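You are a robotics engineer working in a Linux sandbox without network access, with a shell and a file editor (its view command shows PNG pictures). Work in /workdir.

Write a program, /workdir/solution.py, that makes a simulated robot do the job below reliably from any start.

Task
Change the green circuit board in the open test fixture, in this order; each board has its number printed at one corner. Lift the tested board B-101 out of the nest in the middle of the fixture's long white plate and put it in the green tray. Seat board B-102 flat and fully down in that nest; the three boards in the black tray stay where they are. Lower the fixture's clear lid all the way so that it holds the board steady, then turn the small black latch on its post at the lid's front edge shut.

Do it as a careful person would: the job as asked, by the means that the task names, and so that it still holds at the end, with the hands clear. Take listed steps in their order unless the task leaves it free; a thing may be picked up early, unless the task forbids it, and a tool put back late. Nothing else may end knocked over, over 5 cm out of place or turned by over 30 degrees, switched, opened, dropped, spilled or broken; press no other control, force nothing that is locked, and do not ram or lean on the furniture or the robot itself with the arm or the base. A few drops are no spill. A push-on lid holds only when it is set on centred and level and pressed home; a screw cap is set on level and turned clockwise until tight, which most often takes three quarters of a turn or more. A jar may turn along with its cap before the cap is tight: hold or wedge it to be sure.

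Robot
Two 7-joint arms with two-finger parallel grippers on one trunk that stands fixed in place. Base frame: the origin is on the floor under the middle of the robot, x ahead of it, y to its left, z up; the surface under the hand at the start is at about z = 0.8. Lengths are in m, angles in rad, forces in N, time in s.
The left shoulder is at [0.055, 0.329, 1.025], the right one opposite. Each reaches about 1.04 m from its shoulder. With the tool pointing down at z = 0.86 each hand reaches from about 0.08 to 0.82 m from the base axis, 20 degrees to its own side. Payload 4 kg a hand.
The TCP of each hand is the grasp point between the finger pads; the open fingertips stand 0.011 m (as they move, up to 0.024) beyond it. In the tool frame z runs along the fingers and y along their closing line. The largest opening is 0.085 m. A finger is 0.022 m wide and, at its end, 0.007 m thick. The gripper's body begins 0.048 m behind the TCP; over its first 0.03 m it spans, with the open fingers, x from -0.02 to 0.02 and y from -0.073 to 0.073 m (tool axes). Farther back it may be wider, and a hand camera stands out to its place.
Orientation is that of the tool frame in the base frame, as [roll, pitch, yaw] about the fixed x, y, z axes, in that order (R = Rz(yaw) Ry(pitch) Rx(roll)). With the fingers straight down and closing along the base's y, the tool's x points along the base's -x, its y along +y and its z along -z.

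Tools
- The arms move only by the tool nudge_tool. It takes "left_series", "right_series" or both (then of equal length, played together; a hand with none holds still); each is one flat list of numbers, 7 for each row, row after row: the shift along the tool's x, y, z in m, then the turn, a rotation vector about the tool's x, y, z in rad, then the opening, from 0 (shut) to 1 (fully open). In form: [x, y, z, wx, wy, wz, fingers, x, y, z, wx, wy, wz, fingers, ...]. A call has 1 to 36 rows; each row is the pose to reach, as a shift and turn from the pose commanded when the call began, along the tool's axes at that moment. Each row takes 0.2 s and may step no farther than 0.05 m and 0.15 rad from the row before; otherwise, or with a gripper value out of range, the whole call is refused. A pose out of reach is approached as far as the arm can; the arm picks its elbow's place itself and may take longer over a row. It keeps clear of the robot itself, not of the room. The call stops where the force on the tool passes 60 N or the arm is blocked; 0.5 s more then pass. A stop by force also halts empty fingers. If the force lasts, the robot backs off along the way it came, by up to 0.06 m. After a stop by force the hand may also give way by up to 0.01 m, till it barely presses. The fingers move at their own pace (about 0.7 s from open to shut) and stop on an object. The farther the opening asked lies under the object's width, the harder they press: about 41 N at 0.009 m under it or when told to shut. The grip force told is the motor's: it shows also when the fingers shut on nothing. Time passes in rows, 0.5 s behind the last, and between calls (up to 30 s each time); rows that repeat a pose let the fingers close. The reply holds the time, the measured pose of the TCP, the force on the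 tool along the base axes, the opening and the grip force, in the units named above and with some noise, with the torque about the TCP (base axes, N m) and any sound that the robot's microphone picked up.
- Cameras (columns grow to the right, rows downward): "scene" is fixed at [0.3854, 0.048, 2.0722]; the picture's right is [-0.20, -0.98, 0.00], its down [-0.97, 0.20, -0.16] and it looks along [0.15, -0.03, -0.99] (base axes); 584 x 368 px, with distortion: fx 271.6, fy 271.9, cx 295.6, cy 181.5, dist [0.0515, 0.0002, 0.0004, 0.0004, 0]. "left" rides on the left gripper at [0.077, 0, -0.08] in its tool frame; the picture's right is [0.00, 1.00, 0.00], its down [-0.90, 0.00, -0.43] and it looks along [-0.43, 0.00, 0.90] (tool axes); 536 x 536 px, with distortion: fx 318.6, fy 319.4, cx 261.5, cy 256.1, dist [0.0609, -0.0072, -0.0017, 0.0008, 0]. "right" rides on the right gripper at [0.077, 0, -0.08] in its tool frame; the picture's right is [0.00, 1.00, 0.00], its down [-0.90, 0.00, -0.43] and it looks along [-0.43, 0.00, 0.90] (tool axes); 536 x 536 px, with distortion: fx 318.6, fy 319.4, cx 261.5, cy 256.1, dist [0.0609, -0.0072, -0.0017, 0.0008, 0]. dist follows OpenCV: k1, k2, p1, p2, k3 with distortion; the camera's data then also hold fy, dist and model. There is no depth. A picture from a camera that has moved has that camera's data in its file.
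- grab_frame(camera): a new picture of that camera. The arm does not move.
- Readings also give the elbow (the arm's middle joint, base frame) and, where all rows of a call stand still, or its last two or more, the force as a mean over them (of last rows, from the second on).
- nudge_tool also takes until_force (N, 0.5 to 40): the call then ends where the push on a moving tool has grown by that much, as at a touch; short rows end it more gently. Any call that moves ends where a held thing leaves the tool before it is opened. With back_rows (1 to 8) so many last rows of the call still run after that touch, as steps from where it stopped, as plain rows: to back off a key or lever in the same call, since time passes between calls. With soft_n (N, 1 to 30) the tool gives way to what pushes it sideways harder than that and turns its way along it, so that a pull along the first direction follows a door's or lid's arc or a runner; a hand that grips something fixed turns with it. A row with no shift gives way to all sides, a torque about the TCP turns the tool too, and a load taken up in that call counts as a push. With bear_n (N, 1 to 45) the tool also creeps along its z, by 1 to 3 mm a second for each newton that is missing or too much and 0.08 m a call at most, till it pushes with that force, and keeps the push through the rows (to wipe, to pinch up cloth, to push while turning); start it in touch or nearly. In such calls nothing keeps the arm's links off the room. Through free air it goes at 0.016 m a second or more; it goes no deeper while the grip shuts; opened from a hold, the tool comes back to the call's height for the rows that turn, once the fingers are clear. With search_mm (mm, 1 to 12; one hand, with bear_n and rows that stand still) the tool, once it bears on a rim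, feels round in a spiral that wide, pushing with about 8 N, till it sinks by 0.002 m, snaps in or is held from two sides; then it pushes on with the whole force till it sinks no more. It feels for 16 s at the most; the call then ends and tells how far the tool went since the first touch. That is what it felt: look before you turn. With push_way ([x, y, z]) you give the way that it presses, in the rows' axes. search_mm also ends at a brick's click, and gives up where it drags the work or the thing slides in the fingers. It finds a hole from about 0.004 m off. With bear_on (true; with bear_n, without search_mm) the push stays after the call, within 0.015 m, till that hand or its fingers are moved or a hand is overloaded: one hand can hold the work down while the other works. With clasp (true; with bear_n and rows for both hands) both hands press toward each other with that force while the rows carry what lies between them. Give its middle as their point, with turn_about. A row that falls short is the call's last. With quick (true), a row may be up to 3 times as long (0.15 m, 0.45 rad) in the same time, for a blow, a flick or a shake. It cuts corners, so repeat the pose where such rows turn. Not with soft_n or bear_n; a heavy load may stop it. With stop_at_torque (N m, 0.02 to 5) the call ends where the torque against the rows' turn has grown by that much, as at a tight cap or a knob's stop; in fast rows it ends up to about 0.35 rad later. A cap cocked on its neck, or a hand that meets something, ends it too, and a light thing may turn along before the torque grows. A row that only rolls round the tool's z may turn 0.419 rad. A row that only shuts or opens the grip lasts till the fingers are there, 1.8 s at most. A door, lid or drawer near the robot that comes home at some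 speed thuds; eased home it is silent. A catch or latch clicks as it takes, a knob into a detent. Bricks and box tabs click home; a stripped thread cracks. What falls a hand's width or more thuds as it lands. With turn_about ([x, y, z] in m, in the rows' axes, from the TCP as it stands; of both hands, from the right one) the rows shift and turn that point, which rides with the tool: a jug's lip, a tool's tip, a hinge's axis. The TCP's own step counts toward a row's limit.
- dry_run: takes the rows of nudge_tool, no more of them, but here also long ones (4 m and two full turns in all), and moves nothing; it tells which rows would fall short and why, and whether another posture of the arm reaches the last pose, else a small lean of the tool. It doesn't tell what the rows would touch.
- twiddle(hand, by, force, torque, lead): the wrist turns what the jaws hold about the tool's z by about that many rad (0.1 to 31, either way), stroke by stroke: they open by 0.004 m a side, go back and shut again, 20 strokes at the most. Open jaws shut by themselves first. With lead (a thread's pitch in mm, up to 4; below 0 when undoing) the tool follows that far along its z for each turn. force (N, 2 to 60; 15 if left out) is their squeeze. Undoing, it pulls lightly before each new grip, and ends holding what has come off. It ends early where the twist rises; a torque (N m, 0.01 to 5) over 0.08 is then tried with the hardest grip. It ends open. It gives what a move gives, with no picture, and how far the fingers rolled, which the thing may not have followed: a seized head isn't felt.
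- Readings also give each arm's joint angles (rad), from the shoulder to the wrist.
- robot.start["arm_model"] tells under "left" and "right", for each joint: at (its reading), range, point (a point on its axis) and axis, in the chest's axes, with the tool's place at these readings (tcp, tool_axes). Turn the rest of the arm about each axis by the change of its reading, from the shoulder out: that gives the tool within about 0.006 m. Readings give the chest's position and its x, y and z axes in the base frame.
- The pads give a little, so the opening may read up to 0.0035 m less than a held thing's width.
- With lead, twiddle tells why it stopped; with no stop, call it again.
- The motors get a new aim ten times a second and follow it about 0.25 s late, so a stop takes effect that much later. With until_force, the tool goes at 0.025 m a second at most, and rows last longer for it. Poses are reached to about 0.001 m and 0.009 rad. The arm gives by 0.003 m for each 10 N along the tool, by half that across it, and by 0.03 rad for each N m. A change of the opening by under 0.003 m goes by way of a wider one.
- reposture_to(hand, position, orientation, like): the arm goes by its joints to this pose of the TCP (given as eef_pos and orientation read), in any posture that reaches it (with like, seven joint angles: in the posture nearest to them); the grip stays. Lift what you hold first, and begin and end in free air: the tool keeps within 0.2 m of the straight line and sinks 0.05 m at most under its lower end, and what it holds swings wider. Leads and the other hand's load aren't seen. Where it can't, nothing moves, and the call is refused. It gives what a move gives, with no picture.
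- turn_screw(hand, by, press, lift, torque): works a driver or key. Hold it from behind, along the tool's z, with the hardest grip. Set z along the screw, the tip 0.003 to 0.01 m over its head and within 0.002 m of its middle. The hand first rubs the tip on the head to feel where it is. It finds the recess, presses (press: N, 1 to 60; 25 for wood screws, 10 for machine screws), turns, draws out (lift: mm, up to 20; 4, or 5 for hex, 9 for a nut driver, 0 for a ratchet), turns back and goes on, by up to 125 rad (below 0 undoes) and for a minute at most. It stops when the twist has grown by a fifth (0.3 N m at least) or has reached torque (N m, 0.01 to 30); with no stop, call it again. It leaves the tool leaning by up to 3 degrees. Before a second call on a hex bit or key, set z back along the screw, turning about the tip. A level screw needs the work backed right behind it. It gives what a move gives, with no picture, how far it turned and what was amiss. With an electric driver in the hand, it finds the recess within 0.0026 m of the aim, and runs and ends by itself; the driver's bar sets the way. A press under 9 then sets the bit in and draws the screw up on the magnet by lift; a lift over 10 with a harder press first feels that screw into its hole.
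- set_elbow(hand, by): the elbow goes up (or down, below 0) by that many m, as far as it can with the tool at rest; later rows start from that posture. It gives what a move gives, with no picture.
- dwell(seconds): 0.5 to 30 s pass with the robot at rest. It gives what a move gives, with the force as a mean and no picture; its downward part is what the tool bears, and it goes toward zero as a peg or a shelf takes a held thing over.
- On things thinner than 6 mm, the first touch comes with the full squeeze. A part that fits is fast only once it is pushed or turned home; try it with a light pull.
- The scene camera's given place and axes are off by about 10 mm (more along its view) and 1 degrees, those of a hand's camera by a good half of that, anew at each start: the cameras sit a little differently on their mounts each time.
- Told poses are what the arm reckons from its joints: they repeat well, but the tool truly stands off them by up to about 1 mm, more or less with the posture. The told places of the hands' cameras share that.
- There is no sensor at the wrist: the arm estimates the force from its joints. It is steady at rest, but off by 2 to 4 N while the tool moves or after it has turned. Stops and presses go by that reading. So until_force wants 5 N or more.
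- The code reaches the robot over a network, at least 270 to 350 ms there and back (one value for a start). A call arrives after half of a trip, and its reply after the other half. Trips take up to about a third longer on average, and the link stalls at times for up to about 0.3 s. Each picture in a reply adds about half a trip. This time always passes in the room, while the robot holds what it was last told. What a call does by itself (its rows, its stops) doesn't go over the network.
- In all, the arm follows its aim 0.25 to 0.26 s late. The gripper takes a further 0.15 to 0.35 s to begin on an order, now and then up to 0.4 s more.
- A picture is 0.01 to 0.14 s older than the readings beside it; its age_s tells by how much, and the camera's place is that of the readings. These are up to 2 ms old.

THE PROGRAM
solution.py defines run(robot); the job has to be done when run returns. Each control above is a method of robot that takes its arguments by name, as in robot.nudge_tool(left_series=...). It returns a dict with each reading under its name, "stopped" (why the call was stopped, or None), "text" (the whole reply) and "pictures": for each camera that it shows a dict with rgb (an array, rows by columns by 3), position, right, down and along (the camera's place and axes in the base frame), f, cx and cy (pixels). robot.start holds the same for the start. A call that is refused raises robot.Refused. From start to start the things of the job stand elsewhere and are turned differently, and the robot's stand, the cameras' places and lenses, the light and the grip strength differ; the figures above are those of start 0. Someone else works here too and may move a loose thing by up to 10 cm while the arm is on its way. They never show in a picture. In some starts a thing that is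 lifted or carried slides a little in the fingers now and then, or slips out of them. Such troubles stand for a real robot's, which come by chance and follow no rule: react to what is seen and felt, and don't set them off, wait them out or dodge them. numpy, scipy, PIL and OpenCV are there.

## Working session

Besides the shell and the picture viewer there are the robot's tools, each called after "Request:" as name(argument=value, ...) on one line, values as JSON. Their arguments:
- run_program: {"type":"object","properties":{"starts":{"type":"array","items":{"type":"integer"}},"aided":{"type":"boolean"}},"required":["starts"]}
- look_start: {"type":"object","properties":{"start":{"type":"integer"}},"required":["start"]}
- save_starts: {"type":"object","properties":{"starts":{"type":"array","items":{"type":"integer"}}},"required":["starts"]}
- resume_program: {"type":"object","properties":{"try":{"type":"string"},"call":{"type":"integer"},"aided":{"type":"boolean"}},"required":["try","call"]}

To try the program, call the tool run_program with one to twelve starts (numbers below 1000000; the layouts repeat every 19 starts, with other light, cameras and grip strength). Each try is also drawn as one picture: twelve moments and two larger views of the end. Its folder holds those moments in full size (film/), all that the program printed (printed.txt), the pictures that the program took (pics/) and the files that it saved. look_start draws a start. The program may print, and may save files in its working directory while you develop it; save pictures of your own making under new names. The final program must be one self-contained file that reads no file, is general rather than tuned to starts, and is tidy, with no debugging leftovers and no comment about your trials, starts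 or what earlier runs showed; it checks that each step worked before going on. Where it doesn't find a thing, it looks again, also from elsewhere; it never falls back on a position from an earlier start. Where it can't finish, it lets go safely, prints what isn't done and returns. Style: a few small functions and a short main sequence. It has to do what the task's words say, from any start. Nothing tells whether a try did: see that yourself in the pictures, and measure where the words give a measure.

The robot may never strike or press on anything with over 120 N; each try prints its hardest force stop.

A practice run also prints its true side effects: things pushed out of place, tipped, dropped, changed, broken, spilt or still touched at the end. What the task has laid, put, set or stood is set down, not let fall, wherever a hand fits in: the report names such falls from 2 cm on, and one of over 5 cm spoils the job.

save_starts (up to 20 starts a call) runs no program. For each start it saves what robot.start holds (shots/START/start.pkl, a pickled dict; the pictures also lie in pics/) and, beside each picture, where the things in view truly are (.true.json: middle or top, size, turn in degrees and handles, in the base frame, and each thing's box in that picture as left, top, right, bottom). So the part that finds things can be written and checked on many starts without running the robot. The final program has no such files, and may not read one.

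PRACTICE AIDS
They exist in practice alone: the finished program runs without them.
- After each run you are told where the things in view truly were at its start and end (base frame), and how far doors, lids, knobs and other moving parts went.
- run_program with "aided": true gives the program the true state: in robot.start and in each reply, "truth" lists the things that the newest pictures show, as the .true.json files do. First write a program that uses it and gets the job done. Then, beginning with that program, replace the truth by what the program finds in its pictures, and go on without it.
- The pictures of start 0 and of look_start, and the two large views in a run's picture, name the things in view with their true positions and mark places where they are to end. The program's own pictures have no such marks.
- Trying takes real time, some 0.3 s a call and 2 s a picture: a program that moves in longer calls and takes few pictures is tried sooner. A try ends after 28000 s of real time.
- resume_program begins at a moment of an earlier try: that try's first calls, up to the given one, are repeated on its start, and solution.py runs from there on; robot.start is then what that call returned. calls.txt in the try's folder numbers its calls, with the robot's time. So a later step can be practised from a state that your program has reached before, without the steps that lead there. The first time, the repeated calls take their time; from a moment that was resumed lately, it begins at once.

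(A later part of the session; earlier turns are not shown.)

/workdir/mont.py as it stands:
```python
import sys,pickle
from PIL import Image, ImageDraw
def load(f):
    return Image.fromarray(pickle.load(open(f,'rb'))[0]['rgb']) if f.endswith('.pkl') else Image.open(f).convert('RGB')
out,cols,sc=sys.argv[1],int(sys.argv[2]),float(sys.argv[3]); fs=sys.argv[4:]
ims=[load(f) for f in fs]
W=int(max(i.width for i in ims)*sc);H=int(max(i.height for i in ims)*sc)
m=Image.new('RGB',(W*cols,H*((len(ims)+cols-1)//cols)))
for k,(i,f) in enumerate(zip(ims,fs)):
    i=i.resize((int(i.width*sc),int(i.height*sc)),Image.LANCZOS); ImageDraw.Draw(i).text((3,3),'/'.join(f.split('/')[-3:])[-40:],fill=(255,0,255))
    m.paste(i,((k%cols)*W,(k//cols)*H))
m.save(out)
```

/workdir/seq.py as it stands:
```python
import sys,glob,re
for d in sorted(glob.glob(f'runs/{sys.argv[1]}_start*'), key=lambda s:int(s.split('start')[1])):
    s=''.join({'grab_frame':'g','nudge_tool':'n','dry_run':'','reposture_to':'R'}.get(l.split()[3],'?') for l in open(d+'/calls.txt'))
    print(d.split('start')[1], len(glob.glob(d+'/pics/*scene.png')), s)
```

Request:
run_program(starts=[50,51,52,53,54,55,56,57,58,59,60,61], aided=false)

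```text
start 50: the program ran to its end; ended at 229 s after 130 calls; force stops 0; side effects: none; picture: runs/032_start50/film.png
truly, at the start (base frame, m): circuit board middle [0.742, 0.177, 0.909], turned 90.0 degrees; green tray top [0.224, -0.013, 0.803], turned -91.0 degrees; circuit board middle [0.352, 0.207, 0.809], turned -22.0 degrees; board nest top [0.742, 0.177, 0.9], turned 90.0 degrees; acrylic fixture lid middle [0.889, 0.169, 1.099], turned to 72.0 degrees (shut 0.0, open 72.0); lid latch middle [0.627, 0.034, 0.936], turned to 90.0 degrees (shut 0.0, open 90.0); module cover middle [0.548, 0.349, 0.979], turned 90.0 degrees; electronics module middle [0.54, 0.349, 0.971], turned 90.0 degrees; circuit board middle [0.474, -0.385, 0.813], turned 87.0 degrees; board tray middle [0.52, -0.445, 0.811], turned 90.0 degrees; module cover middle [0.52, 0.485, 0.818], turned 93.0 degrees; circuit board middle [0.567, -0.385, 0.813], turned 93.0 degrees; grey case cover middle [0.5, -0.185, 0.806], turned 94.0 degrees; electronics module middle [0.512, 0.485, 0.81], turned 93.0 degrees; module cover middle [0.505, 0.135, 0.818], turned 86.0 degrees; programming plug middle [0.45, 0.595, 0.847], turned 90.0 degrees
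truly, at the end (base frame, m): circuit board middle [0.232, -0.013, 0.813], turned 90.0 degrees; green tray top [0.224, -0.013, 0.803], turned -91.0 degrees; circuit board middle [0.741, 0.177, 0.909], turned 90.0 degrees; board nest top [0.742, 0.177, 0.9], turned 90.0 degrees; acrylic fixture lid middle [0.751, 0.169, 0.931], turned to -0.0 degrees (shut 0.0, open 72.0); lid latch middle [0.627, 0.035, 0.936], turned to -0.0 degrees (shut 0.0, open 90.0); module cover middle [0.548, 0.349, 0.979], turned 90.0 degrees; electronics module middle [0.54, 0.349, 0.971], turned 90.0 degrees; console-side clamp arm middle [0.73, 0.423, 0.915], turned to 0.0 degrees (shut 0.0, open 90.0); module cover middle [0.52, 0.485, 0.818], turned 93.0 degrees; circuit board middle [0.567, -0.385, 0.813], turned 93.0 degrees; electronics module middle [0.512, 0.485, 0.81], turned 93.0 degrees; circuit board middle [0.474, -0.385, 0.813], turned 87.0 degrees; board tray middle [0.52, -0.445, 0.811], turned 90.0 degrees; sprung pressure fingers middle [0.741, 0.167, 0.919], slid to 0.0014 (shut 0.0, open 0.003); tray-side clamp lever middle [0.76, -0.115, 0.955], turned to -0.0 degrees (shut 0.0, open 58.0)
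truly, parts that move: acrylic fixture lid turns from 0 (shut) to 72 (open) degrees: 72 at the start, -0 to 72 on the way, -0 at the end; lid latch turns from 0 (shut) to 90 (open) degrees: 90 at the start, -0 to 90 on the way, -0 at the end; tray-side clamp lever turns from 0 (shut) to 58 (open) degrees: -0 at the start, -0 to -0 on the way, -0 at the end; sprung pressure fingers slides from 0 (shut) to 3 (open) mm: -0 at the start, -0 to 1.4 on the way, 1.4 at the end; tray-side clamp arm turns from 0 (shut) to 90 (open) degrees: 0 at the start, 0 to 0 on the way, 0 at the end; console-side clamp arm turns from 0 (shut) to 90 (open) degrees: 0 at the start, 0 to 0 on the way, 0 at the end; console-side clamp lever turns from 0 (shut) to 58 (open) degrees: -0 at the start, -0 to -0 on the way, -0 at the end
Done.

start 51: the program ran to its end; ended at 247 s after 147 calls; force stops 0; side effects: none; picture: runs/032_start51/film.png
truly, at the start (base frame, m): circuit board middle [0.792, 0.177, 0.909], turned 90.0 degrees; green tray top [0.279, -0.291, 0.803], turned -92.0 degrees; circuit board middle [0.289, 0.156, 0.809], turned -108.0 degrees; board nest top [0.792, 0.177, 0.9], turned 90.0 degrees; acrylic fixture lid middle [0.939, 0.169, 1.099], turned to 72.0 degrees (shut 0.0, open 72.0); lid latch middle [0.677, 0.034, 0.936], turned to 90.0 degrees (shut 0.0, open 90.0); module cover middle [0.598, 0.349, 0.979], turned 90.0 degrees; electronics module middle [0.59, 0.349, 0.971], turned 90.0 degrees; pass tray middle [0.279, -0.291, 0.811], turned -92.0 degrees; circuit board middle [0.524, -0.385, 0.813], turned 87.0 degrees; board tray middle [0.57, -0.445, 0.811], turned 90.0 degrees; module cover middle [0.57, 0.485, 0.818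], turned 93.0 degrees; grey case cover middle [0.55, -0.185, 0.806], turned 94.0 degrees; electronics module middle [0.562, 0.485, 0.81], turned 93.0 degrees; circuit board middle [0.617, -0.385, 0.813], turned 93.0 degrees; programming plug middle [0.5, 0.595, 0.847], turned 90.0 degrees
truly, at the end (base frame, m): circuit board middle [0.276, -0.292, 0.813], turned 90.0 degrees; green tray top [0.279, -0.291, 0.803], turned -92.0 degrees; circuit board middle [0.793, 0.177, 0.909], turned 90.0 degrees; board nest top [0.792, 0.177, 0.9], turned 90.0 degrees; acrylic fixture lid middle [0.801, 0.169, 0.931], turned to -0.0 degrees (shut 0.0, open 72.0); lid latch middle [0.677, 0.035, 0.936], turned to -0.0 degrees (shut 0.0, open 90.0); module cover middle [0.598, 0.349, 0.979], turned 90.0 degrees; electronics module middle [0.59, 0.349, 0.971], turned 90.0 degrees; console-side clamp lever middle [0.78, 0.443, 0.955], turned to -0.0 degrees (shut 0.0, open 58.0); console-side clamp arm middle [0.78, 0.423, 0.915], turned to 0.0 degrees (shut 0.0, open 90.0); module cover middle [0.57, 0.485, 0.818], turned 93.0 degrees; circuit board middle [0.524, -0.385, 0.813], turned 87.0 degrees; circuit board middle [0.617, -0.385, 0.813], turned 93.0 degrees; electronics module middle [0.562, 0.485, 0.81], turned 93.0 degrees; board tray middle [0.57, -0.445, 0.811], turned 90.0 degrees; programming lead middle [0.622, 0.523, 0.813]
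truly, parts that move: acrylic fixture lid turns from 0 (shut) to 72 (open) degrees: 72 at the start, 0 to 72 on the way, -0 at the end; lid latch turns from 0 (shut) to 90 (open) degrees: 90 at the start, -0 to 90 on the way, -0 at the end; tray-side clamp lever turns from 0 (shut) to 58 (open) degrees: -0 at the start, -0 to -0 on the way, -0 at the end; sprung pressure fingers slides from 0 (shut) to 3 (open) mm: -0 at the start, -0 to 1.4 on the way, 1.4 at the end; console-side clamp arm turns from 0 (shut) to 90 (open) degrees: 0 at the start, 0 to 0 on the way, 0 at the end; console-side clamp lever turns from 0 (shut) to 58 (open) degrees: -0 at the start, -0 to -0 on the way, -0 at the end; tray-side clamp arm turns from 0 (shut) to 90 (open) degrees: 0 at the start, 0 to 0 on the way, 0 at the end
Done.

start 52: the program ran to its end; ended at 245 s after 138 calls; force stops 0; side effects: none; picture: runs/032_start52/film.png
truly, at the start (base frame, m): circuit board middle [0.742, 0.127, 0.909], turned 90.0 degrees; green tray top [0.241, -0.198, 0.803], turned 140.0 degrees; circuit board middle [0.234, 0.154, 0.809], turned -95.0 degrees; board nest top [0.742, 0.127, 0.9], turned 90.0 degrees; acrylic fixture lid middle [0.889, 0.119, 1.099], turned to 72.0 degrees (shut 0.0, open 72.0); lid latch middle [0.627, -0.016, 0.936], turned to 90.0 degrees (shut 0.0, open 90.0); module cover middle [0.548, 0.299, 0.979], turned 90.0 degrees; electronics module middle [0.54, 0.299, 0.971], turned 90.0 degrees; circuit board middle [0.474, -0.435, 0.813], turned 87.0 degrees; module cover middle [0.52, 0.435, 0.818], turned 93.0 degrees; grey case cover middle [0.5, -0.235, 0.806], turned 94.0 degrees; programming plug middle [0.45, 0.545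, 0.847], turned 90.0 degrees; electronics module middle [0.512, 0.435, 0.81], turned 93.0 degrees; pass tray middle [0.241, -0.198, 0.811], turned 140.0 degrees; circuit board middle [0.567, -0.435, 0.813], turned 93.0 degrees; board tray middle [0.52, -0.495, 0.811], turned 90.0 degrees
truly, at the end (base frame, m): circuit board middle [0.244, -0.198, 0.813], turned 51.0 degrees; green tray top [0.241, -0.198, 0.803], turned 140.0 degrees; circuit board middle [0.743, 0.126, 0.909], turned 90.0 degrees; board nest top [0.742, 0.127, 0.9], turned 90.0 degrees; acrylic fixture lid middle [0.751, 0.119, 0.931], turned to -0.0 degrees (shut 0.0, open 72.0); lid latch middle [0.627, -0.015, 0.936], turned to -0.0 degrees (shut 0.0, open 90.0); module cover middle [0.548, 0.299, 0.979], turned 90.0 degrees; electronics module middle [0.54, 0.299, 0.971], turned 90.0 degrees; console-side clamp lever middle [0.73, 0.393, 0.955], turned to -0.0 degrees (shut 0.0, open 58.0); console-side clamp arm middle [0.73, 0.373, 0.915], turned to 0.0 degrees (shut 0.0, open 90.0); tray-side clamp lever middle [0.76, -0.165, 0.955], turned to -0.0 degrees (shut 0.0, open 58.0); module cover middle [0.52, 0.435, 0.818], turned 93.0 degrees; circuit board middle [0.567, -0.435, 0.813], turned 93.0 degrees; electronics module middle [0.512, 0.435, 0.81], turned 93.0 degrees; circuit board middle [0.474, -0.435, 0.813], turned 87.0 degrees; sprung pressure fingers middle [0.741, 0.117, 0.919], slid to 0.0014 (shut 0.0, open 0.003)
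truly, parts that move: acrylic fixture lid turns from 0 (shut) to 72 (open) degrees: 72 at the start, -0 to 72 on the way, -0 at the end; lid latch turns from 0 (shut) to 90 (open) degrees: 90 at the start, -0 to 90 on the way, -0 at the end; tray-side clamp lever turns from 0 (shut) to 58 (open) degrees: -0 at the start, -0 to -0 on the way, -0 at the end; tray-side clamp arm turns from 0 (shut) to 90 (open) degrees: 0 at the start, 0 to 0 on the way, 0 at the end; sprung pressure fingers slides from 0 (shut) to 3 (open) mm: -0 at the start, -0 to 1.4 on the way, 1.4 at the end; console-side clamp lever turns from 0 (shut) to 58 (open) degrees: -0 at the start, -0 to -0 on the way, -0 at the end; console-side clamp arm turns from 0 (shut) to 90 (open) degrees: 0 at the start, 0 to 0 on the way, 0 at the end
Done.

start 53: the program ran to its end; ended at 262 s after 145 calls; force stops 0; side effects: none; picture: runs/032_start53/film.png
truly, at the start (base frame, m): circuit board middle [0.742, 0.177, 0.909], turned 90.0 degrees; green tray top [0.259, -0.212, 0.803], turned 58.0 degrees; circuit board middle [0.34, 0.165, 0.809], turned -84.0 degrees; board nest top [0.742, 0.177, 0.9], turned 90.0 degrees; acrylic fixture lid middle [0.889, 0.169, 1.099], turned to 72.0 degrees (shut 0.0, open 72.0); lid latch middle [0.627, 0.034, 0.936], turned to 90.0 degrees (shut 0.0, open 90.0); module cover middle [0.548, 0.349, 0.979], turned 90.0 degrees; electronics module middle [0.54, 0.349, 0.971], turned 90.0 degrees; circuit board middle [0.474, -0.385, 0.813], turned 87.0 degrees; pass tray middle [0.259, -0.212, 0.811], turned 58.0 degrees; board tray middle [0.52, -0.445, 0.811], turned 90.0 degrees; module cover middle [0.52, 0.485, 0.818], turned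 93.0 degrees; circuit board middle [0.567, -0.385, 0.813], turned 93.0 degrees; grey case cover middle [0.5, -0.185, 0.806], turned 94.0 degrees; electronics module middle [0.512, 0.485, 0.81], turned 93.0 degrees; module cover middle [0.505, 0.135, 0.818], turned 86.0 degrees
truly, at the end (base frame, m): circuit board middle [0.261, -0.212, 0.813], turned 57.0 degrees; green tray top [0.259, -0.212, 0.803], turned 58.0 degrees; circuit board middle [0.743, 0.177, 0.909], turned 90.0 degrees; board nest top [0.742, 0.177, 0.9], turned 90.0 degrees; acrylic fixture lid middle [0.751, 0.169, 0.931], turned to -0.0 degrees (shut 0.0, open 72.0); lid latch middle [0.627, 0.035, 0.936], turned to -0.0 degrees (shut 0.0, open 90.0); module cover middle [0.548, 0.349, 0.979], turned 90.0 degrees; electronics module middle [0.54, 0.349, 0.971], turned 90.0 degrees; console-side clamp lever middle [0.73, 0.443, 0.955], turned to -0.0 degrees (shut 0.0, open 58.0); console-side clamp arm middle [0.73, 0.423, 0.915], turned to 0.0 degrees (shut 0.0, open 90.0); module cover middle [0.52, 0.485, 0.818], turned 93.0 degrees; circuit board middle [0.567, -0.385, 0.813], turned 93.0 degrees; electronics module middle [0.512, 0.485, 0.81], turned 93.0 degrees; circuit board middle [0.474, -0.385, 0.813], turned 87.0 degrees; board tray middle [0.52, -0.445, 0.811], turned 90.0 degrees; sprung pressure fingers middle [0.741, 0.167, 0.919], slid to 0.0014 (shut 0.0, open 0.003)
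truly, parts that move: acrylic fixture lid turns from 0 (shut) to 72 (open) degrees: 72 at the start, -0 to 72 on the way, -0 at the end; lid latch turns from 0 (shut) to 90 (open) degrees: 90 at the start, -0 to 90 on the way, -0 at the end; tray-side clamp lever turns from 0 (shut) to 58 (open) degrees: -0 at the start, -0 to -0 on the way, -0 at the end; sprung pressure fingers slides from 0 (shut) to 3 (open) mm: -0 at the start, -0 to 1.4 on the way, 1.4 at the end; tray-side clamp arm turns from 0 (shut) to 90 (open) degrees: 0 at the start, 0 to 0 on the way, 0 at the end; console-side clamp arm turns from 0 (shut) to 90 (open) degrees: 0 at the start, 0 to 0 on the way, 0 at the end; console-side clamp lever turns from 0 (shut) to 58 (open) degrees: -0 at the start, -0 to -0 on the way, -0 at the end; air cylinder barrel turns from 0 (shut) to -40 (open) degrees: -34.5 at the start, -34.5 to 0 on the way, 0 at the end
Done.

start 54: the program ran to its end; ended at 217 s after 131 calls; force stops 0; side effects: none; picture: runs/032_start54/film.png
truly, at the start (base frame, m): circuit board middle [0.742, 0.127, 0.909], turned 90.0 degrees; green tray top [0.284, -0.087, 0.803], turned -128.0 degrees; circuit board middle [0.363, 0.098, 0.809], turned 165.0 degrees; board nest top [0.742, 0.127, 0.9], turned 90.0 degrees; acrylic fixture lid middle [0.889, 0.119, 1.099], turned to 72.0 degrees (shut 0.0, open 72.0); lid latch middle [0.627, -0.016, 0.936], turned to 90.0 degrees (shut 0.0, open 90.0); module cover middle [0.548, 0.299, 0.979], turned 90.0 degrees; electronics module middle [0.54, 0.299, 0.971], turned 90.0 degrees; circuit board middle [0.474, -0.435, 0.813], turned 87.0 degrees; module cover middle [0.52, 0.435, 0.818], turned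 93.0 degrees; grey case cover middle [0.5, -0.235, 0.806], turned 94.0 degrees; programming plug middle [0.45, 0.545, 0.847], turned 90.0 degrees; electronics module middle [0.512, 0.435, 0.81], turned 93.0 degrees; circuit board middle [0.567, -0.435, 0.813], turned 93.0 degrees; board tray middle [0.52, -0.495, 0.811], turned 90.0 degrees; programming lead middle [0.572, 0.473, 0.813]
truly, at the end (base frame, m): circuit board middle [0.284, -0.087, 0.813], turned 54.0 degrees; green tray top [0.284, -0.087, 0.803], turned -127.0 degrees; circuit board middle [0.743, 0.127, 0.909], turned 90.0 degrees; board nest top [0.742, 0.127, 0.9], turned 90.0 degrees; acrylic fixture lid middle [0.751, 0.119, 0.931], turned to -0.0 degrees (shut 0.0, open 72.0); lid latch middle [0.627, -0.015, 0.936], turned to -0.0 degrees (shut 0.0, open 90.0); module cover middle [0.548, 0.299, 0.979], turned 90.0 degrees; electronics module middle [0.54, 0.299, 0.971], turned 90.0 degrees; console-side clamp lever middle [0.73, 0.393, 0.955], turned to -0.0 degrees (shut 0.0, open 58.0); console-side clamp arm middle [0.73, 0.373, 0.915], turned to 0.0 degrees (shut 0.0, open 90.0); tray-side clamp lever middle [0.76, -0.165, 0.955], turned to -0.0 degrees (shut 0.0, open 58.0); module cover middle [0.52, 0.435, 0.818], turned 93.0 degrees; circuit board middle [0.567, -0.435, 0.813], turned 93.0 degrees; electronics module middle [0.512, 0.435, 0.81], turned 93.0 degrees; circuit board middle [0.474, -0.435, 0.813], turned 87.0 degrees; programming lead middle [0.572, 0.473, 0.813]
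truly, parts that move: acrylic fixture lid turns from 0 (shut) to 72 (open) degrees: 72 at the start, -0 to 72 on the way, -0 at the end; lid latch turns from 0 (shut) to 90 (open) degrees: 90 at the start, -0 to 90 on the way, -0 at the end; tray-side clamp lever turns from 0 (shut) to 58 (open) degrees: -0 at the start, -0 to -0 on the way, -0 at the end; tray-side clamp arm turns from 0 (shut) to 90 (open) degrees: 0 at the start, 0 to 0 on the way, 0 at the end; sprung pressure fingers slides from 0 (shut) to 3 (open) mm: -0 at the start, -0 to 1.4 on the way, 1.4 at the end; console-side clamp lever turns from 0 (shut) to 58 (open) degrees: -0 at the start, -0 to -0 on the way, -0 at the end; console-side clamp arm turns from 0 (shut) to 90 (open) degrees: 0 at the start, 0 to 0 on the way, 0 at the end; air cylinder barrel turns from 0 (shut) to -40 (open) degrees: -34.5 at the start, -34.5 to 0 on the way, 0 at the end
Done.

start 55: the program ran to its end; ended at 322 s after 197 calls; force stops 0; side effects: none; picture: runs/032_start55/film.png
truly, at the start (base frame, m): circuit board middle [0.742, 0.127, 0.909], turned 90.0 degrees; green tray top [0.257, -0.277, 0.803], turned -91.0 degrees; circuit board middle [0.356, 0.166, 0.809], turned -88.0 degrees; board nest top [0.742, 0.127, 0.9], turned 90.0 degrees; acrylic fixture lid middle [0.889, 0.119, 1.099], turned to 72.0 degrees (shut 0.0, open 72.0); lid latch middle [0.627, -0.016, 0.936], turned to 90.0 degrees (shut 0.0, open 90.0); module cover middle [0.548, 0.299, 0.979], turned 90.0 degrees; electronics module middle [0.54, 0.299, 0.971], turned 90.0 degrees; circuit board middle [0.474, -0.435, 0.813], turned 87.0 degrees; pass tray middle [0.257, -0.277, 0.811], turned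 -91.0 degrees; module cover middle [0.52, 0.435, 0.818], turned 93.0 degrees; grey case cover middle [0.5, -0.235, 0.806], turned 94.0 degrees; programming plug middle [0.45, 0.545, 0.847], turned 90.0 degrees; electronics module middle [0.512, 0.435, 0.81], turned 93.0 degrees; circuit board middle [0.567, -0.435, 0.813], turned 93.0 degrees; board tray middle [0.52, -0.495, 0.811], turned 90.0 degrees
truly, at the end (base frame, m): circuit board middle [0.257, -0.277, 0.813], turned 90.0 degrees; green tray top [0.257, -0.277, 0.803], turned -91.0 degrees; circuit board middle [0.743, 0.126, 0.909], turned 90.0 degrees; board nest top [0.742, 0.127, 0.9], turned 90.0 degrees; acrylic fixture lid middle [0.751, 0.119, 0.931], turned to -0.0 degrees (shut 0.0, open 72.0); lid latch middle [0.627, -0.015, 0.936], turned to -0.0 degrees (shut 0.0, open 90.0); module cover middle [0.548, 0.299, 0.979], turned 90.0 degrees; electronics module middle [0.54, 0.299, 0.971], turned 90.0 degrees; console-side clamp lever middle [0.73, 0.393, 0.955], turned to -0.0 degrees (shut 0.0, open 58.0); console-side clamp arm middle [0.73, 0.373, 0.915], turned to 0.0 degrees (shut 0.0, open 90.0); tray-side clamp lever middle [0.76, -0.165, 0.955], turned to -0.0 degrees (shut 0.0, open 58.0); module cover middle [0.52, 0.435, 0.818], turned 93.0 degrees; circuit board middle [0.567, -0.435, 0.813], turned 93.0 degrees; electronics module middle [0.512, 0.435, 0.81], turned 93.0 degrees; programming lead middle [0.572, 0.473, 0.813]; circuit board middle [0.474, -0.435, 0.813], turned 87.0 degrees
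truly, parts that move: acrylic fixture lid turns from 0 (shut) to 72 (open) degrees: 72 at the start, -0 to 72 on the way, -0 at the end; lid latch turns from 0 (shut) to 90 (open) degrees: 90 at the start, -0 to 90 on the way, -0 at the end; tray-side clamp lever turns from 0 (shut) to 58 (open) degrees: -0 at the start, -0 to -0 on the way, -0 at the end; tray-side clamp arm turns from 0 (shut) to 90 (open) degrees: 0 at the start, 0 to 0 on the way, 0 at the end; sprung pressure fingers slides from 0 (shut) to 3 (open) mm: -0 at the start, -0 to 1.4 on the way, 1.4 at the end; console-side clamp lever turns from 0 (shut) to 58 (open) degrees: -0 at the start, -0 to -0 on the way, -0 at the end; console-side clamp arm turns from 0 (shut) to 90 (open) degrees: 0 at the start, 0 to 0 on the way, 0 at the end; air cylinder barrel turns from 0 (shut) to -40 (open) degrees: -34.5 at the start, -34.5 to 0 on the way, 0 at the end
Done.

start 56: the program ran to its end; ended at 245 s after 133 calls; force stops 0; side effects: none; picture: runs/032_start56/film.png
truly, at the start (base frame, m): circuit board middle [0.742, 0.077, 0.909], turned 90.0 degrees; green tray top [0.309, -0.228, 0.803], turned 60.0 degrees; circuit board middle [0.269, 0.07, 0.809], turned -60.0 degrees; board nest top [0.742, 0.077, 0.9], turned 90.0 degrees; acrylic fixture lid middle [0.889, 0.069, 1.099], turned to 72.0 degrees (shut 0.0, open 72.0); lid latch middle [0.627, -0.066, 0.936], turned to 90.0 degrees (shut 0.0, open 90.0); module cover middle [0.548, 0.249, 0.979], turned 90.0 degrees; electronics module middle [0.54, 0.249, 0.971], turned 90.0 degrees; grey case cover middle [0.5, -0.285, 0.806], turned 94.0 degrees; programming plug middle [0.45, 0.495, 0.847], turned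 90.0 degrees; tray-side clamp lever middle [0.76, -0.215, 0.955], turned to -0.0 degrees (shut 0.0, open 58.0); module cover middle [0.52, 0.385, 0.818], turned 93.0 degrees; circuit board middle [0.474, -0.485, 0.813], turned 87.0 degrees; electronics module middle [0.512, 0.385, 0.81], turned 93.0 degrees; circuit board middle [0.567, -0.485, 0.813], turned 93.0 degrees; grey module case middle [0.497, -0.17, 0.807], turned 90.0 degrees
truly, at the end (base frame, m): circuit board middle [0.309, -0.229, 0.813], turned 60.0 degrees; green tray top [0.309, -0.228, 0.803], turned 60.0 degrees; circuit board middle [0.742, 0.077, 0.909], turned 90.0 degrees; board nest top [0.742, 0.077, 0.9], turned 90.0 degrees; acrylic fixture lid middle [0.751, 0.069, 0.931], turned to -0.0 degrees (shut 0.0, open 72.0); lid latch middle [0.627, -0.065, 0.936], turned to -0.0 degrees (shut 0.0, open 90.0); module cover middle [0.548, 0.249, 0.979], turned 90.0 degrees; electronics module middle [0.54, 0.249, 0.971], turned 90.0 degrees; console-side clamp lever middle [0.73, 0.343, 0.955], turned to -0.0 degrees (shut 0.0, open 58.0); console-side clamp arm middle [0.73, 0.323, 0.915], turned to 0.0 degrees (shut 0.0, open 90.0); tray-side clamp lever middle [0.76, -0.215, 0.955], turned to -0.0 degrees (shut 0.0, open 58.0); tray-side clamp arm middle [0.76, -0.194, 0.915], turned to 0.0 degrees (shut 0.0, open 90.0); grey case cover middle [0.5, -0.285, 0.806], turned 94.0 degrees; programming lead middle [0.572, 0.423, 0.813]; circuit board middle [0.567, -0.485, 0.813], turned 93.0 degrees; sprung pressure fingers middle [0.741, 0.067, 0.919], slid to 0.0014 (shut 0.0, open 0.003)
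truly, parts that move: acrylic fixture lid turns from 0 (shut) to 72 (open) degrees: 72 at the start, -0 to 72 on the way, -0 at the end; lid latch turns from 0 (shut) to 90 (open) degrees: 90 at the start, -0 to 90 on the way, -0 at the end; tray-side clamp lever turns from 0 (shut) to 58 (open) degrees: -0 at the start, -0 to -0 on the way, -0 at the end; tray-side clamp arm turns from 0 (shut) to 90 (open) degrees: 0 at the start, 0 to 0 on the way, 0 at the end; flash button slides from 0 (shut) to 4 (open) mm: -0 at the start, -0 to -0 on the way, -0 at the end; sprung pressure fingers slides from 0 (shut) to 3 (open) mm: -0 at the start, -0 to 1.4 on the way, 1.4 at the end; console-side clamp lever turns from 0 (shut) to 58 (open) degrees: -0 at the start, -0 to -0 on the way, -0 at the end; console-side clamp arm turns from 0 (shut) to 90 (open) degrees: 0 at the start, 0 to 0 on the way, 0 at the end
Done.

start 57: the program ran to its end; ended at 226 s after 131 calls; force stops 0; side effects: none; picture: runs/032_start57/film.png
truly, at the start (base frame, m): circuit board middle [0.742, 0.127, 0.909], turned 90.0 degrees; green tray top [0.256, -0.127, 0.803], turned 76.0 degrees; circuit board middle [0.322, 0.111, 0.809], turned 130.0 degrees; board nest top [0.742, 0.127, 0.9], turned 90.0 degrees; acrylic fixture lid middle [0.889, 0.119, 1.099], turned to 72.0 degrees (shut 0.0, open 72.0); lid latch middle [0.627, -0.016, 0.936], turned to 90.0 degrees (shut 0.0, open 90.0); module cover middle [0.548, 0.299, 0.979], turned 90.0 degrees; electronics module middle [0.54, 0.299, 0.971], turned 90.0 degrees; circuit board middle [0.474, -0.435, 0.813], turned 87.0 degrees; module cover middle [0.52, 0.435, 0.818], turned 93.0 degrees;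 grey case cover middle [0.5, -0.235, 0.806], turned 94.0 degrees; programming plug middle [0.45, 0.545, 0.847], turned 90.0 degrees; electronics module middle [0.512, 0.435, 0.81], turned 93.0 degrees; circuit board middle [0.567, -0.435, 0.813], turned 93.0 degrees; board tray middle [0.52, -0.495, 0.811], turned 90.0 degrees; programming lead middle [0.572, 0.473, 0.813]
truly, at the end (base frame, m): circuit board middle [0.259, -0.128, 0.813], turned 78.0 degrees; green tray top [0.256, -0.127, 0.803], turned 76.0 degrees; circuit board middle [0.743, 0.127, 0.909], turned 90.0 degrees; board nest top [0.742, 0.127, 0.9], turned 90.0 degrees; acrylic fixture lid middle [0.751, 0.119, 0.931], turned to -0.0 degrees (shut 0.0, open 72.0); lid latch middle [0.627, -0.015, 0.936], turned to -0.0 degrees (shut 0.0, open 90.0); module cover middle [0.548, 0.299, 0.979], turned 90.0 degrees; electronics module middle [0.54, 0.299, 0.971], turned 90.0 degrees; console-side clamp lever middle [0.73, 0.393, 0.955], turned to -0.0 degrees (shut 0.0, open 58.0); console-side clamp arm middle [0.73, 0.373, 0.915], turned to 0.0 degrees (shut 0.0, open 90.0); tray-side clamp lever middle [0.76, -0.165, 0.955], turned to -0.0 degrees (shut 0.0, open 58.0); module cover middle [0.52, 0.435, 0.818], turned 93.0 degrees; circuit board middle [0.567, -0.435, 0.813], turned 93.0 degrees; electronics module middle [0.512, 0.435, 0.81], turned 93.0 degrees; circuit board middle [0.474, -0.435, 0.813], turned 87.0 degrees; programming lead middle [0.572, 0.473, 0.813]
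truly, parts that move: acrylic fixture lid turns from 0 (shut) to 72 (open) degrees: 72 at the start, -0 to 72 on the way, -0 at the end; lid latch turns from 0 (shut) to 90 (open) degrees: 90 at the start, -0 to 90 on the way, -0 at the end; tray-side clamp lever turns from 0 (shut) to 58 (open) degrees: -0 at the start, -0 to -0 on the way, -0 at the end; tray-side clamp arm turns from 0 (shut) to 90 (open) degrees: 0 at the start, 0 to 0 on the way, 0 at the end; sprung pressure fingers slides from 0 (shut) to 3 (open) mm: -0 at the start, -0 to 1.4 on the way, 1.4 at the end; console-side clamp lever turns from 0 (shut) to 58 (open) degrees: -0 at the start, -0 to -0 on the way, -0 at the end; console-side clamp arm turns from 0 (shut) to 90 (open) degrees: 0 at the start, 0 to 0 on the way, 0 at the end
Done.

start 58: the program ran to its end; ended at 222 s after 133 calls; force stops 0; side effects: none; picture: runs/032_start58/film.png
truly, at the start (base frame, m): circuit board middle [0.742, 0.127, 0.909], turned 90.0 degrees; green tray top [0.299, -0.193, 0.803], turned 73.0 degrees; circuit board middle [0.329, 0.108, 0.809], turned -17.0 degrees; board nest top [0.742, 0.127, 0.9], turned 90.0 degrees; acrylic fixture lid middle [0.889, 0.119, 1.099], turned to 72.0 degrees (shut 0.0, open 72.0); lid latch middle [0.627, -0.016, 0.936], turned to 90.0 degrees (shut 0.0, open 90.0); module cover middle [0.548, 0.299, 0.979], turned 90.0 degrees; electronics module middle [0.54, 0.299, 0.971], turned 90.0 degrees; circuit board middle [0.474, -0.435, 0.813], turned 87.0 degrees; module cover middle [0.52, 0.435, 0.818], turned 93.0 degrees; grey case cover middle [0.5, -0.235, 0.806], turned 94.0 degrees; programming plug middle [0.45, 0.545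, 0.847], turned 90.0 degrees; pass tray middle [0.299, -0.193, 0.811], turned 73.0 degrees; electronics module middle [0.512, 0.435, 0.81], turned 93.0 degrees; circuit board middle [0.567, -0.435, 0.813], turned 93.0 degrees; board tray middle [0.52, -0.495, 0.811], turned 90.0 degrees
truly, at the end (base frame, m): circuit board middle [0.299, -0.195, 0.813], turned 75.0 degrees; green tray top [0.299, -0.193, 0.803], turned 73.0 degrees; circuit board middle [0.742, 0.128, 0.909], turned 90.0 degrees; board nest top [0.742, 0.127, 0.9], turned 90.0 degrees; acrylic fixture lid middle [0.751, 0.119, 0.931], turned to -0.0 degrees (shut 0.0, open 72.0); lid latch middle [0.627, -0.015, 0.936], turned to -0.0 degrees (shut 0.0, open 90.0); module cover middle [0.548, 0.299, 0.979], turned 90.0 degrees; electronics module middle [0.54, 0.299, 0.971], turned 90.0 degrees; console-side clamp lever middle [0.73, 0.393, 0.955], turned to -0.0 degrees (shut 0.0, open 58.0); console-side clamp arm middle [0.73, 0.373, 0.915], turned to 0.0 degrees (shut 0.0, open 90.0); tray-side clamp lever middle [0.76, -0.165, 0.955], turned to -0.0 degrees (shut 0.0, open 58.0); module cover middle [0.52, 0.435, 0.818], turned 93.0 degrees; circuit board middle [0.567, -0.435, 0.813], turned 93.0 degrees; electronics module middle [0.512, 0.435, 0.81], turned 93.0 degrees; circuit board middle [0.474, -0.435, 0.813], turned 87.0 degrees; programming lead middle [0.572, 0.473, 0.813]
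truly, parts that move: acrylic fixture lid turns from 0 (shut) to 72 (open) degrees: 72 at the start, -0 to 72 on the way, -0 at the end; lid latch turns from 0 (shut) to 90 (open) degrees: 90 at the start, -0 to 90 on the way, -0 at the end; tray-side clamp lever turns from 0 (shut) to 58 (open) degrees: -0 at the start, -0 to -0 on the way, -0 at the end; tray-side clamp arm turns from 0 (shut) to 90 (open) degrees: 0 at the start, 0 to 0 on the way, 0 at the end; sprung pressure fingers slides from 0 (shut) to 3 (open) mm: -0 at the start, -0 to 1.4 on the way, 1.4 at the end; console-side clamp lever turns from 0 (shut) to 58 (open) degrees: -0 at the start, -0 to -0 on the way, -0 at the end; console-side clamp arm turns from 0 (shut) to 90 (open) degrees: 0 at the start, 0 to 0 on the way, 0 at the end
Done.

start 59: the program ran to its end; ended at 277 s after 163 calls; force stops 0; side effects: none; picture: runs/032_start59/film.png
truly, at the start (base frame, m): circuit board middle [0.792, 0.127, 0.909], turned 90.0 degrees; green tray top [0.322, -0.326, 0.803], turned 97.0 degrees; circuit board middle [0.376, 0.106, 0.809], turned -8.0 degrees; board nest top [0.792, 0.127, 0.9], turned 90.0 degrees; acrylic fixture lid middle [0.939, 0.119, 1.099], turned to 72.0 degrees (shut 0.0, open 72.0); lid latch middle [0.677, -0.016, 0.936], turned to 90.0 degrees (shut 0.0, open 90.0); module cover middle [0.598, 0.299, 0.979], turned 90.0 degrees; electronics module middle [0.59, 0.299, 0.971], turned 90.0 degrees; pass tray middle [0.322, -0.326, 0.811], turned 97.0 degrees; circuit board middle [0.524, -0.435, 0.813], turned 87.0 degrees; programming plug middle [0.5, 0.545, 0.847], turned 90.0 degrees; module cover middle [0.57, 0.435, 0.818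], turned 93.0 degrees; grey case cover middle [0.55, -0.235, 0.806], turned 94.0 degrees; electronics module middle [0.562, 0.435, 0.81], turned 93.0 degrees; board tray middle [0.57, -0.495, 0.811], turned 90.0 degrees; circuit board middle [0.617, -0.435, 0.813], turned 93.0 degrees
truly, at the end (base frame, m): circuit board middle [0.323, -0.324, 0.813], turned 96.0 degrees; green tray top [0.322, -0.326, 0.803], turned 97.0 degrees; circuit board middle [0.793, 0.127, 0.909], turned 90.0 degrees; board nest top [0.792, 0.127, 0.9], turned 90.0 degrees; acrylic fixture lid middle [0.801, 0.119, 0.931], turned to -0.0 degrees (shut 0.0, open 72.0); lid latch middle [0.677, -0.015, 0.936], turned to -0.0 degrees (shut 0.0, open 90.0); module cover middle [0.598, 0.299, 0.979], turned 90.0 degrees; electronics module middle [0.59, 0.299, 0.971], turned 90.0 degrees; console-side clamp lever middle [0.78, 0.393, 0.955], turned to -0.0 degrees (shut 0.0, open 58.0); console-side clamp arm middle [0.78, 0.373, 0.915], turned to 0.0 degrees (shut 0.0, open 90.0); module cover middle [0.57, 0.435, 0.818], turned 93.0 degrees; circuit board middle [0.524, -0.435, 0.813], turned 87.0 degrees; circuit board middle [0.617, -0.435, 0.813], turned 93.0 degrees; electronics module middle [0.562, 0.435, 0.81], turned 93.0 degrees; sprung pressure fingers middle [0.791, 0.117, 0.919], slid to 0.0014 (shut 0.0, open 0.003); grey case cover middle [0.55, -0.235, 0.806], turned 94.0 degrees
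truly, parts that move: acrylic fixture lid turns from 0 (shut) to 72 (open) degrees: 72 at the start, -0 to 72 on the way, -0 at the end; lid latch turns from 0 (shut) to 90 (open) degrees: 90 at the start, -0 to 90 on the way, -0 at the end; tray-side clamp lever turns from 0 (shut) to 58 (open) degrees: -0 at the start, -0 to -0 on the way, -0 at the end; sprung pressure fingers slides from 0 (shut) to 3 (open) mm: -0 at the start, -0 to 1.4 on the way, 1.4 at the end; console-side clamp arm turns from 0 (shut) to 90 (open) degrees: 0 at the start, 0 to 0 on the way, 0 at the end; console-side clamp lever turns from 0 (shut) to 58 (open) degrees: -0 at the start, -0 to -0 on the way, -0 at the end; air cylinder barrel turns from 0 (shut) to -40 (open) degrees: -34.5 at the start, -34.5 to 0 on the way, 0 at the end; tray-side clamp arm turns from 0 (shut) to 90 (open) degrees: 0 at the start, 0 to 0 on the way, 0 at the end
Done.

start 60: the program ran to its end; ended at 264 s after 140 calls; force stops 0; side effects: none; picture: runs/032_start60/film.png
truly, at the start (base frame, m): circuit board middle [0.742, 0.177, 0.909], turned 90.0 degrees; green tray top [0.309, -0.003, 0.803], turned -55.0 degrees; circuit board middle [0.271, 0.18, 0.809], turned -150.0 degrees; board nest top [0.742, 0.177, 0.9], turned 90.0 degrees; acrylic fixture lid middle [0.889, 0.169, 1.099], turned to 72.0 degrees (shut 0.0, open 72.0); lid latch middle [0.627, 0.034, 0.936], turned to 90.0 degrees (shut 0.0, open 90.0); module cover middle [0.548, 0.349, 0.979], turned 90.0 degrees; electronics module middle [0.54, 0.349, 0.971], turned 90.0 degrees; circuit board middle [0.474, -0.385, 0.813], turned 87.0 degrees; board tray middle [0.52, -0.445, 0.811], turned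 90.0 degrees; module cover middle [0.52, 0.485, 0.818], turned 93.0 degrees; grey case cover middle [0.5, -0.185, 0.806], turned 94.0 degrees; circuit board middle [0.567, -0.385, 0.813], turned 93.0 degrees; electronics module middle [0.512, 0.485, 0.81], turned 93.0 degrees; module cover middle [0.505, 0.135, 0.818], turned 86.0 degrees; programming plug middle [0.45, 0.595, 0.847], turned 90.0 degrees
truly, at the end (base frame, m): circuit board middle [0.311, -0.003, 0.813], turned 34.0 degrees; green tray top [0.309, -0.003, 0.803], turned -55.0 degrees; circuit board middle [0.742, 0.178, 0.909], turned 90.0 degrees; board nest top [0.742, 0.177, 0.9], turned 90.0 degrees; acrylic fixture lid middle [0.751, 0.169, 0.931], turned to -0.0 degrees (shut 0.0, open 72.0); lid latch middle [0.627, 0.035, 0.936], turned to -0.0 degrees (shut 0.0, open 90.0); module cover middle [0.548, 0.349, 0.979], turned 90.0 degrees; electronics module middle [0.54, 0.349, 0.971], turned 90.0 degrees; console-side clamp lever middle [0.73, 0.443, 0.955], turned to -0.0 degrees (shut 0.0, open 58.0); console-side clamp arm middle [0.73, 0.423, 0.915], turned to 0.0 degrees (shut 0.0, open 90.0); module cover middle [0.52, 0.485, 0.818], turned 93.0 degrees; circuit board middle [0.567, -0.385, 0.813], turned 93.0 degrees; electronics module middle [0.512, 0.485, 0.81], turned 93.0 degrees; circuit board middle [0.474, -0.385, 0.813], turned 87.0 degrees; board tray middle [0.52, -0.445, 0.811], turned 90.0 degrees; programming lead middle [0.572, 0.523, 0.813]
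truly, parts that move: acrylic fixture lid turns from 0 (shut) to 72 (open) degrees: 72 at the start, -0 to 72 on the way, -0 at the end; lid latch turns from 0 (shut) to 90 (open) degrees: 90 at the start, -0 to 90 on the way, -0 at the end; tray-side clamp lever turns from 0 (shut) to 58 (open) degrees: -0 at the start, -0 to -0 on the way, -0 at the end; sprung pressure fingers slides from 0 (shut) to 3 (open) mm: -0 at the start, -0 to 1.4 on the way, 1.4 at the end; tray-side clamp arm turns from 0 (shut) to 90 (open) degrees: 0 at the start, 0 to 0 on the way, 0 at the end; console-side clamp arm turns from 0 (shut) to 90 (open) degrees: 0 at the start, 0 to 0 on the way, 0 at the end; console-side clamp lever turns from 0 (shut) to 58 (open) degrees: -0 at the start, -0 to -0 on the way, -0 at the end; air cylinder barrel turns from 0 (shut) to -40 (open) degrees: -34.5 at the start, -34.5 to 0 on the way, 0 at the end
Done.

start 61: the program ran to its end; ended at 249 s after 136 calls; force stops 0; side effects: none; picture: runs/032_start61/film.png
truly, at the start (base frame, m): circuit board middle [0.742, 0.127, 0.909], turned 90.0 degrees; green tray top [0.268, -0.13, 0.803], turned -61.0 degrees; circuit board middle [0.233, 0.083, 0.809], turned 95.0 degrees; board nest top [0.742, 0.127, 0.9], turned 90.0 degrees; acrylic fixture lid middle [0.889, 0.119, 1.099], turned to 72.0 degrees (shut 0.0, open 72.0); lid latch middle [0.627, -0.016, 0.936], turned to 90.0 degrees (shut 0.0, open 90.0); module cover middle [0.548, 0.299, 0.979], turned 90.0 degrees; electronics module middle [0.54, 0.299, 0.971], turned 90.0 degrees; circuit board middle [0.474, -0.435, 0.813], turned 87.0 degrees; module cover middle [0.52, 0.435, 0.818], turned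 93.0 degrees; grey case cover middle [0.5, -0.235, 0.806], turned 94.0 degrees; programming plug middle [0.45, 0.545, 0.847], turned 90.0 degrees; electronics module middle [0.512, 0.435, 0.81], turned 93.0 degrees; circuit board middle [0.567, -0.435, 0.813], turned 93.0 degrees; board tray middle [0.52, -0.495, 0.811], turned 90.0 degrees; pass tray middle [0.268, -0.13, 0.811], turned -61.0 degrees
truly, at the end (base frame, m): circuit board middle [0.268, -0.13, 0.813], turned 29.0 degrees; green tray top [0.268, -0.13, 0.803], turned -61.0 degrees; circuit board middle [0.743, 0.127, 0.909], turned 90.0 degrees; board nest top [0.742, 0.127, 0.9], turned 90.0 degrees; acrylic fixture lid middle [0.751, 0.119, 0.931], turned to -0.0 degrees (shut 0.0, open 72.0); lid latch middle [0.627, -0.015, 0.936], turned to -0.0 degrees (shut 0.0, open 90.0); module cover middle [0.548, 0.299, 0.979], turned 90.0 degrees; electronics module middle [0.54, 0.299, 0.971], turned 90.0 degrees; console-side clamp lever middle [0.73, 0.393, 0.955], turned to -0.0 degrees (shut 0.0, open 58.0); console-side clamp arm middle [0.73, 0.373, 0.915], turned to 0.0 degrees (shut 0.0, open 90.0); tray-side clamp lever middle [0.76, -0.165, 0.955], turned to -0.0 degrees (shut 0.0, open 58.0); module cover middle [0.52, 0.435, 0.818], turned 93.0 degrees; circuit board middle [0.567, -0.435, 0.813], turned 93.0 degrees; electronics module middle [0.512, 0.435, 0.81], turned 93.0 degrees; circuit board middle [0.474, -0.435, 0.813], turned 87.0 degrees; sprung pressure fingers middle [0.741, 0.117, 0.919], slid to 0.0014 (shut 0.0, open 0.003)
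truly, parts that move: acrylic fixture lid turns from 0 (shut) to 72 (open) degrees: 72 at the start, -0 to 72 on the way, -0 at the end; lid latch turns from 0 (shut) to 90 (open) degrees: 90 at the start, -0 to 90 on the way, -0 at the end; tray-side clamp lever turns from 0 (shut) to 58 (open) degrees: -0 at the start, -0 to -0 on the way, -0 at the end; tray-side clamp arm turns from 0 (shut) to 90 (open) degrees: 0 at the start, 0 to 0 on the way, 0 at the end; sprung pressure fingers slides from 0 (shut) to 3 (open) mm: -0 at the start, -0 to 1.4 on the way, 1.4 at the end; console-side clamp lever turns from 0 (shut) to 58 (open) degrees: -0 at the start, -0 to -0 on the way, -0 at the end; console-side clamp arm turns from 0 (shut) to 90 (open) degrees: 0 at the start, 0 to 0 on the way, 0 at the end; air cylinder barrel turns from 0 (shut) to -40 (open) degrees: -34.5 at the start, -34.5 to 0 on the way, 0 at the end
Done.
```

```bash
cd /workdir && cp solution.py final_032.py && python seq.py 032 && python mont.py /tmp/m.png 8 0.36 $(ls runs/032_start55/pics/*left.png | tail -n +12)
```

```text
50 2 ggnRnRngngngngngngnggngngngnnnnnnggnggnngnngnnngngngngnngngnnnnngnngnnngnngnnngngnRnngnnnnnnnnRngnRngnnnnnnnnnnRnRngn
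51 2 ggnRnRngngngngngngnggngngngnnnnnnggnnggnnngnngnnngngngngnnngngnnnnngnnngnnngnnngnnngngnRnngnnnnnnnnRngnRngnnnnnnnnnnRnRngn
52 2 ggnRnRngngngngngngnggngngngnnnnnggnngnggngnngnnngngngngnnngngnnnngnnngngnngngnngnngnnngngnRnngnnnnnnnnRngnRngnnnnnnnnnRnRngn
53 2 ggnRnRngngngngngngnggngngngnnnnnnggnngnggnngnngnnngngngngnngngnngnngngnnnnngnnngnngnngnnngngnRnngnnnnnnnnRngnRngnnnnnnnnnnRnRngn
54 2 ggnRnRngngngngngngnggngngngnnnnnggngnggnnngnngnnngngngngnngngnnnnngnngnngnngnnngngnRnngnnnnnnnnRngnRngnnnnnnnnnRnRngn
55 3 ggnRnRngngngngngngnggngngngnnnnngngngnnnnggnngngngnnnnnnggnngnggnnngnngnnngngngngnngngnnnnngnnngnngngnnnnnngnnngnngnngnnngngnRnngnnnnnnnnRngnRngnnnnnnnnnnRnRngn
56 2 ggnRnRngngngngngngnggngngngnnnnnggnngnggnngnnngnnngngngngnngngnnnnngnnngnngnngnnngngnRnngnnnnnnnnRngnRngnnnnnnnnnRnRngn
57 2 ggnRnRngngngngngngnggngngngnnnnnggnngnggnngnnnngnnngngngngngngnnnnngngnngnngnnngngnRnngnnnnnnnnRngnRngnnnnnnnnnRnRngn
58 2 ggnRnRngngngngngngnggngngngnnnnnggnngnggnnngnngnnngngngngnngngnnnnngnngnngnngnnngngnRnngnnnnnnnnRngnRngnnnnnnnnnnRnRngn
59 2 ggnRnRngngngngngngnggngngngnnnnnggnngnggnngnngnnnnngnnngngngnngngnnnnngnngnnngnngngnnngnngnnngngnRnngnnnnnnnnRngnRngnnnnnnnnnRnRngn
60 2 ggnRnRngngngngngngnggngngngnnnnngngngnnnnggnngnggnngnnnngnnngngngngnngngnnnnngnnngnngngnRnngnnnnnnnnRngnRngnnnnnnnnnnRnRngn
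61 2 ggnRnRngngngngngngnggngngngnnnnnggnngnggnnngnngnnnngnngngnngngngnnnnnngngnnngnngnnngngnRnngnnnnnnnnnRngnRngnnnnnnnnnRnRngn
```

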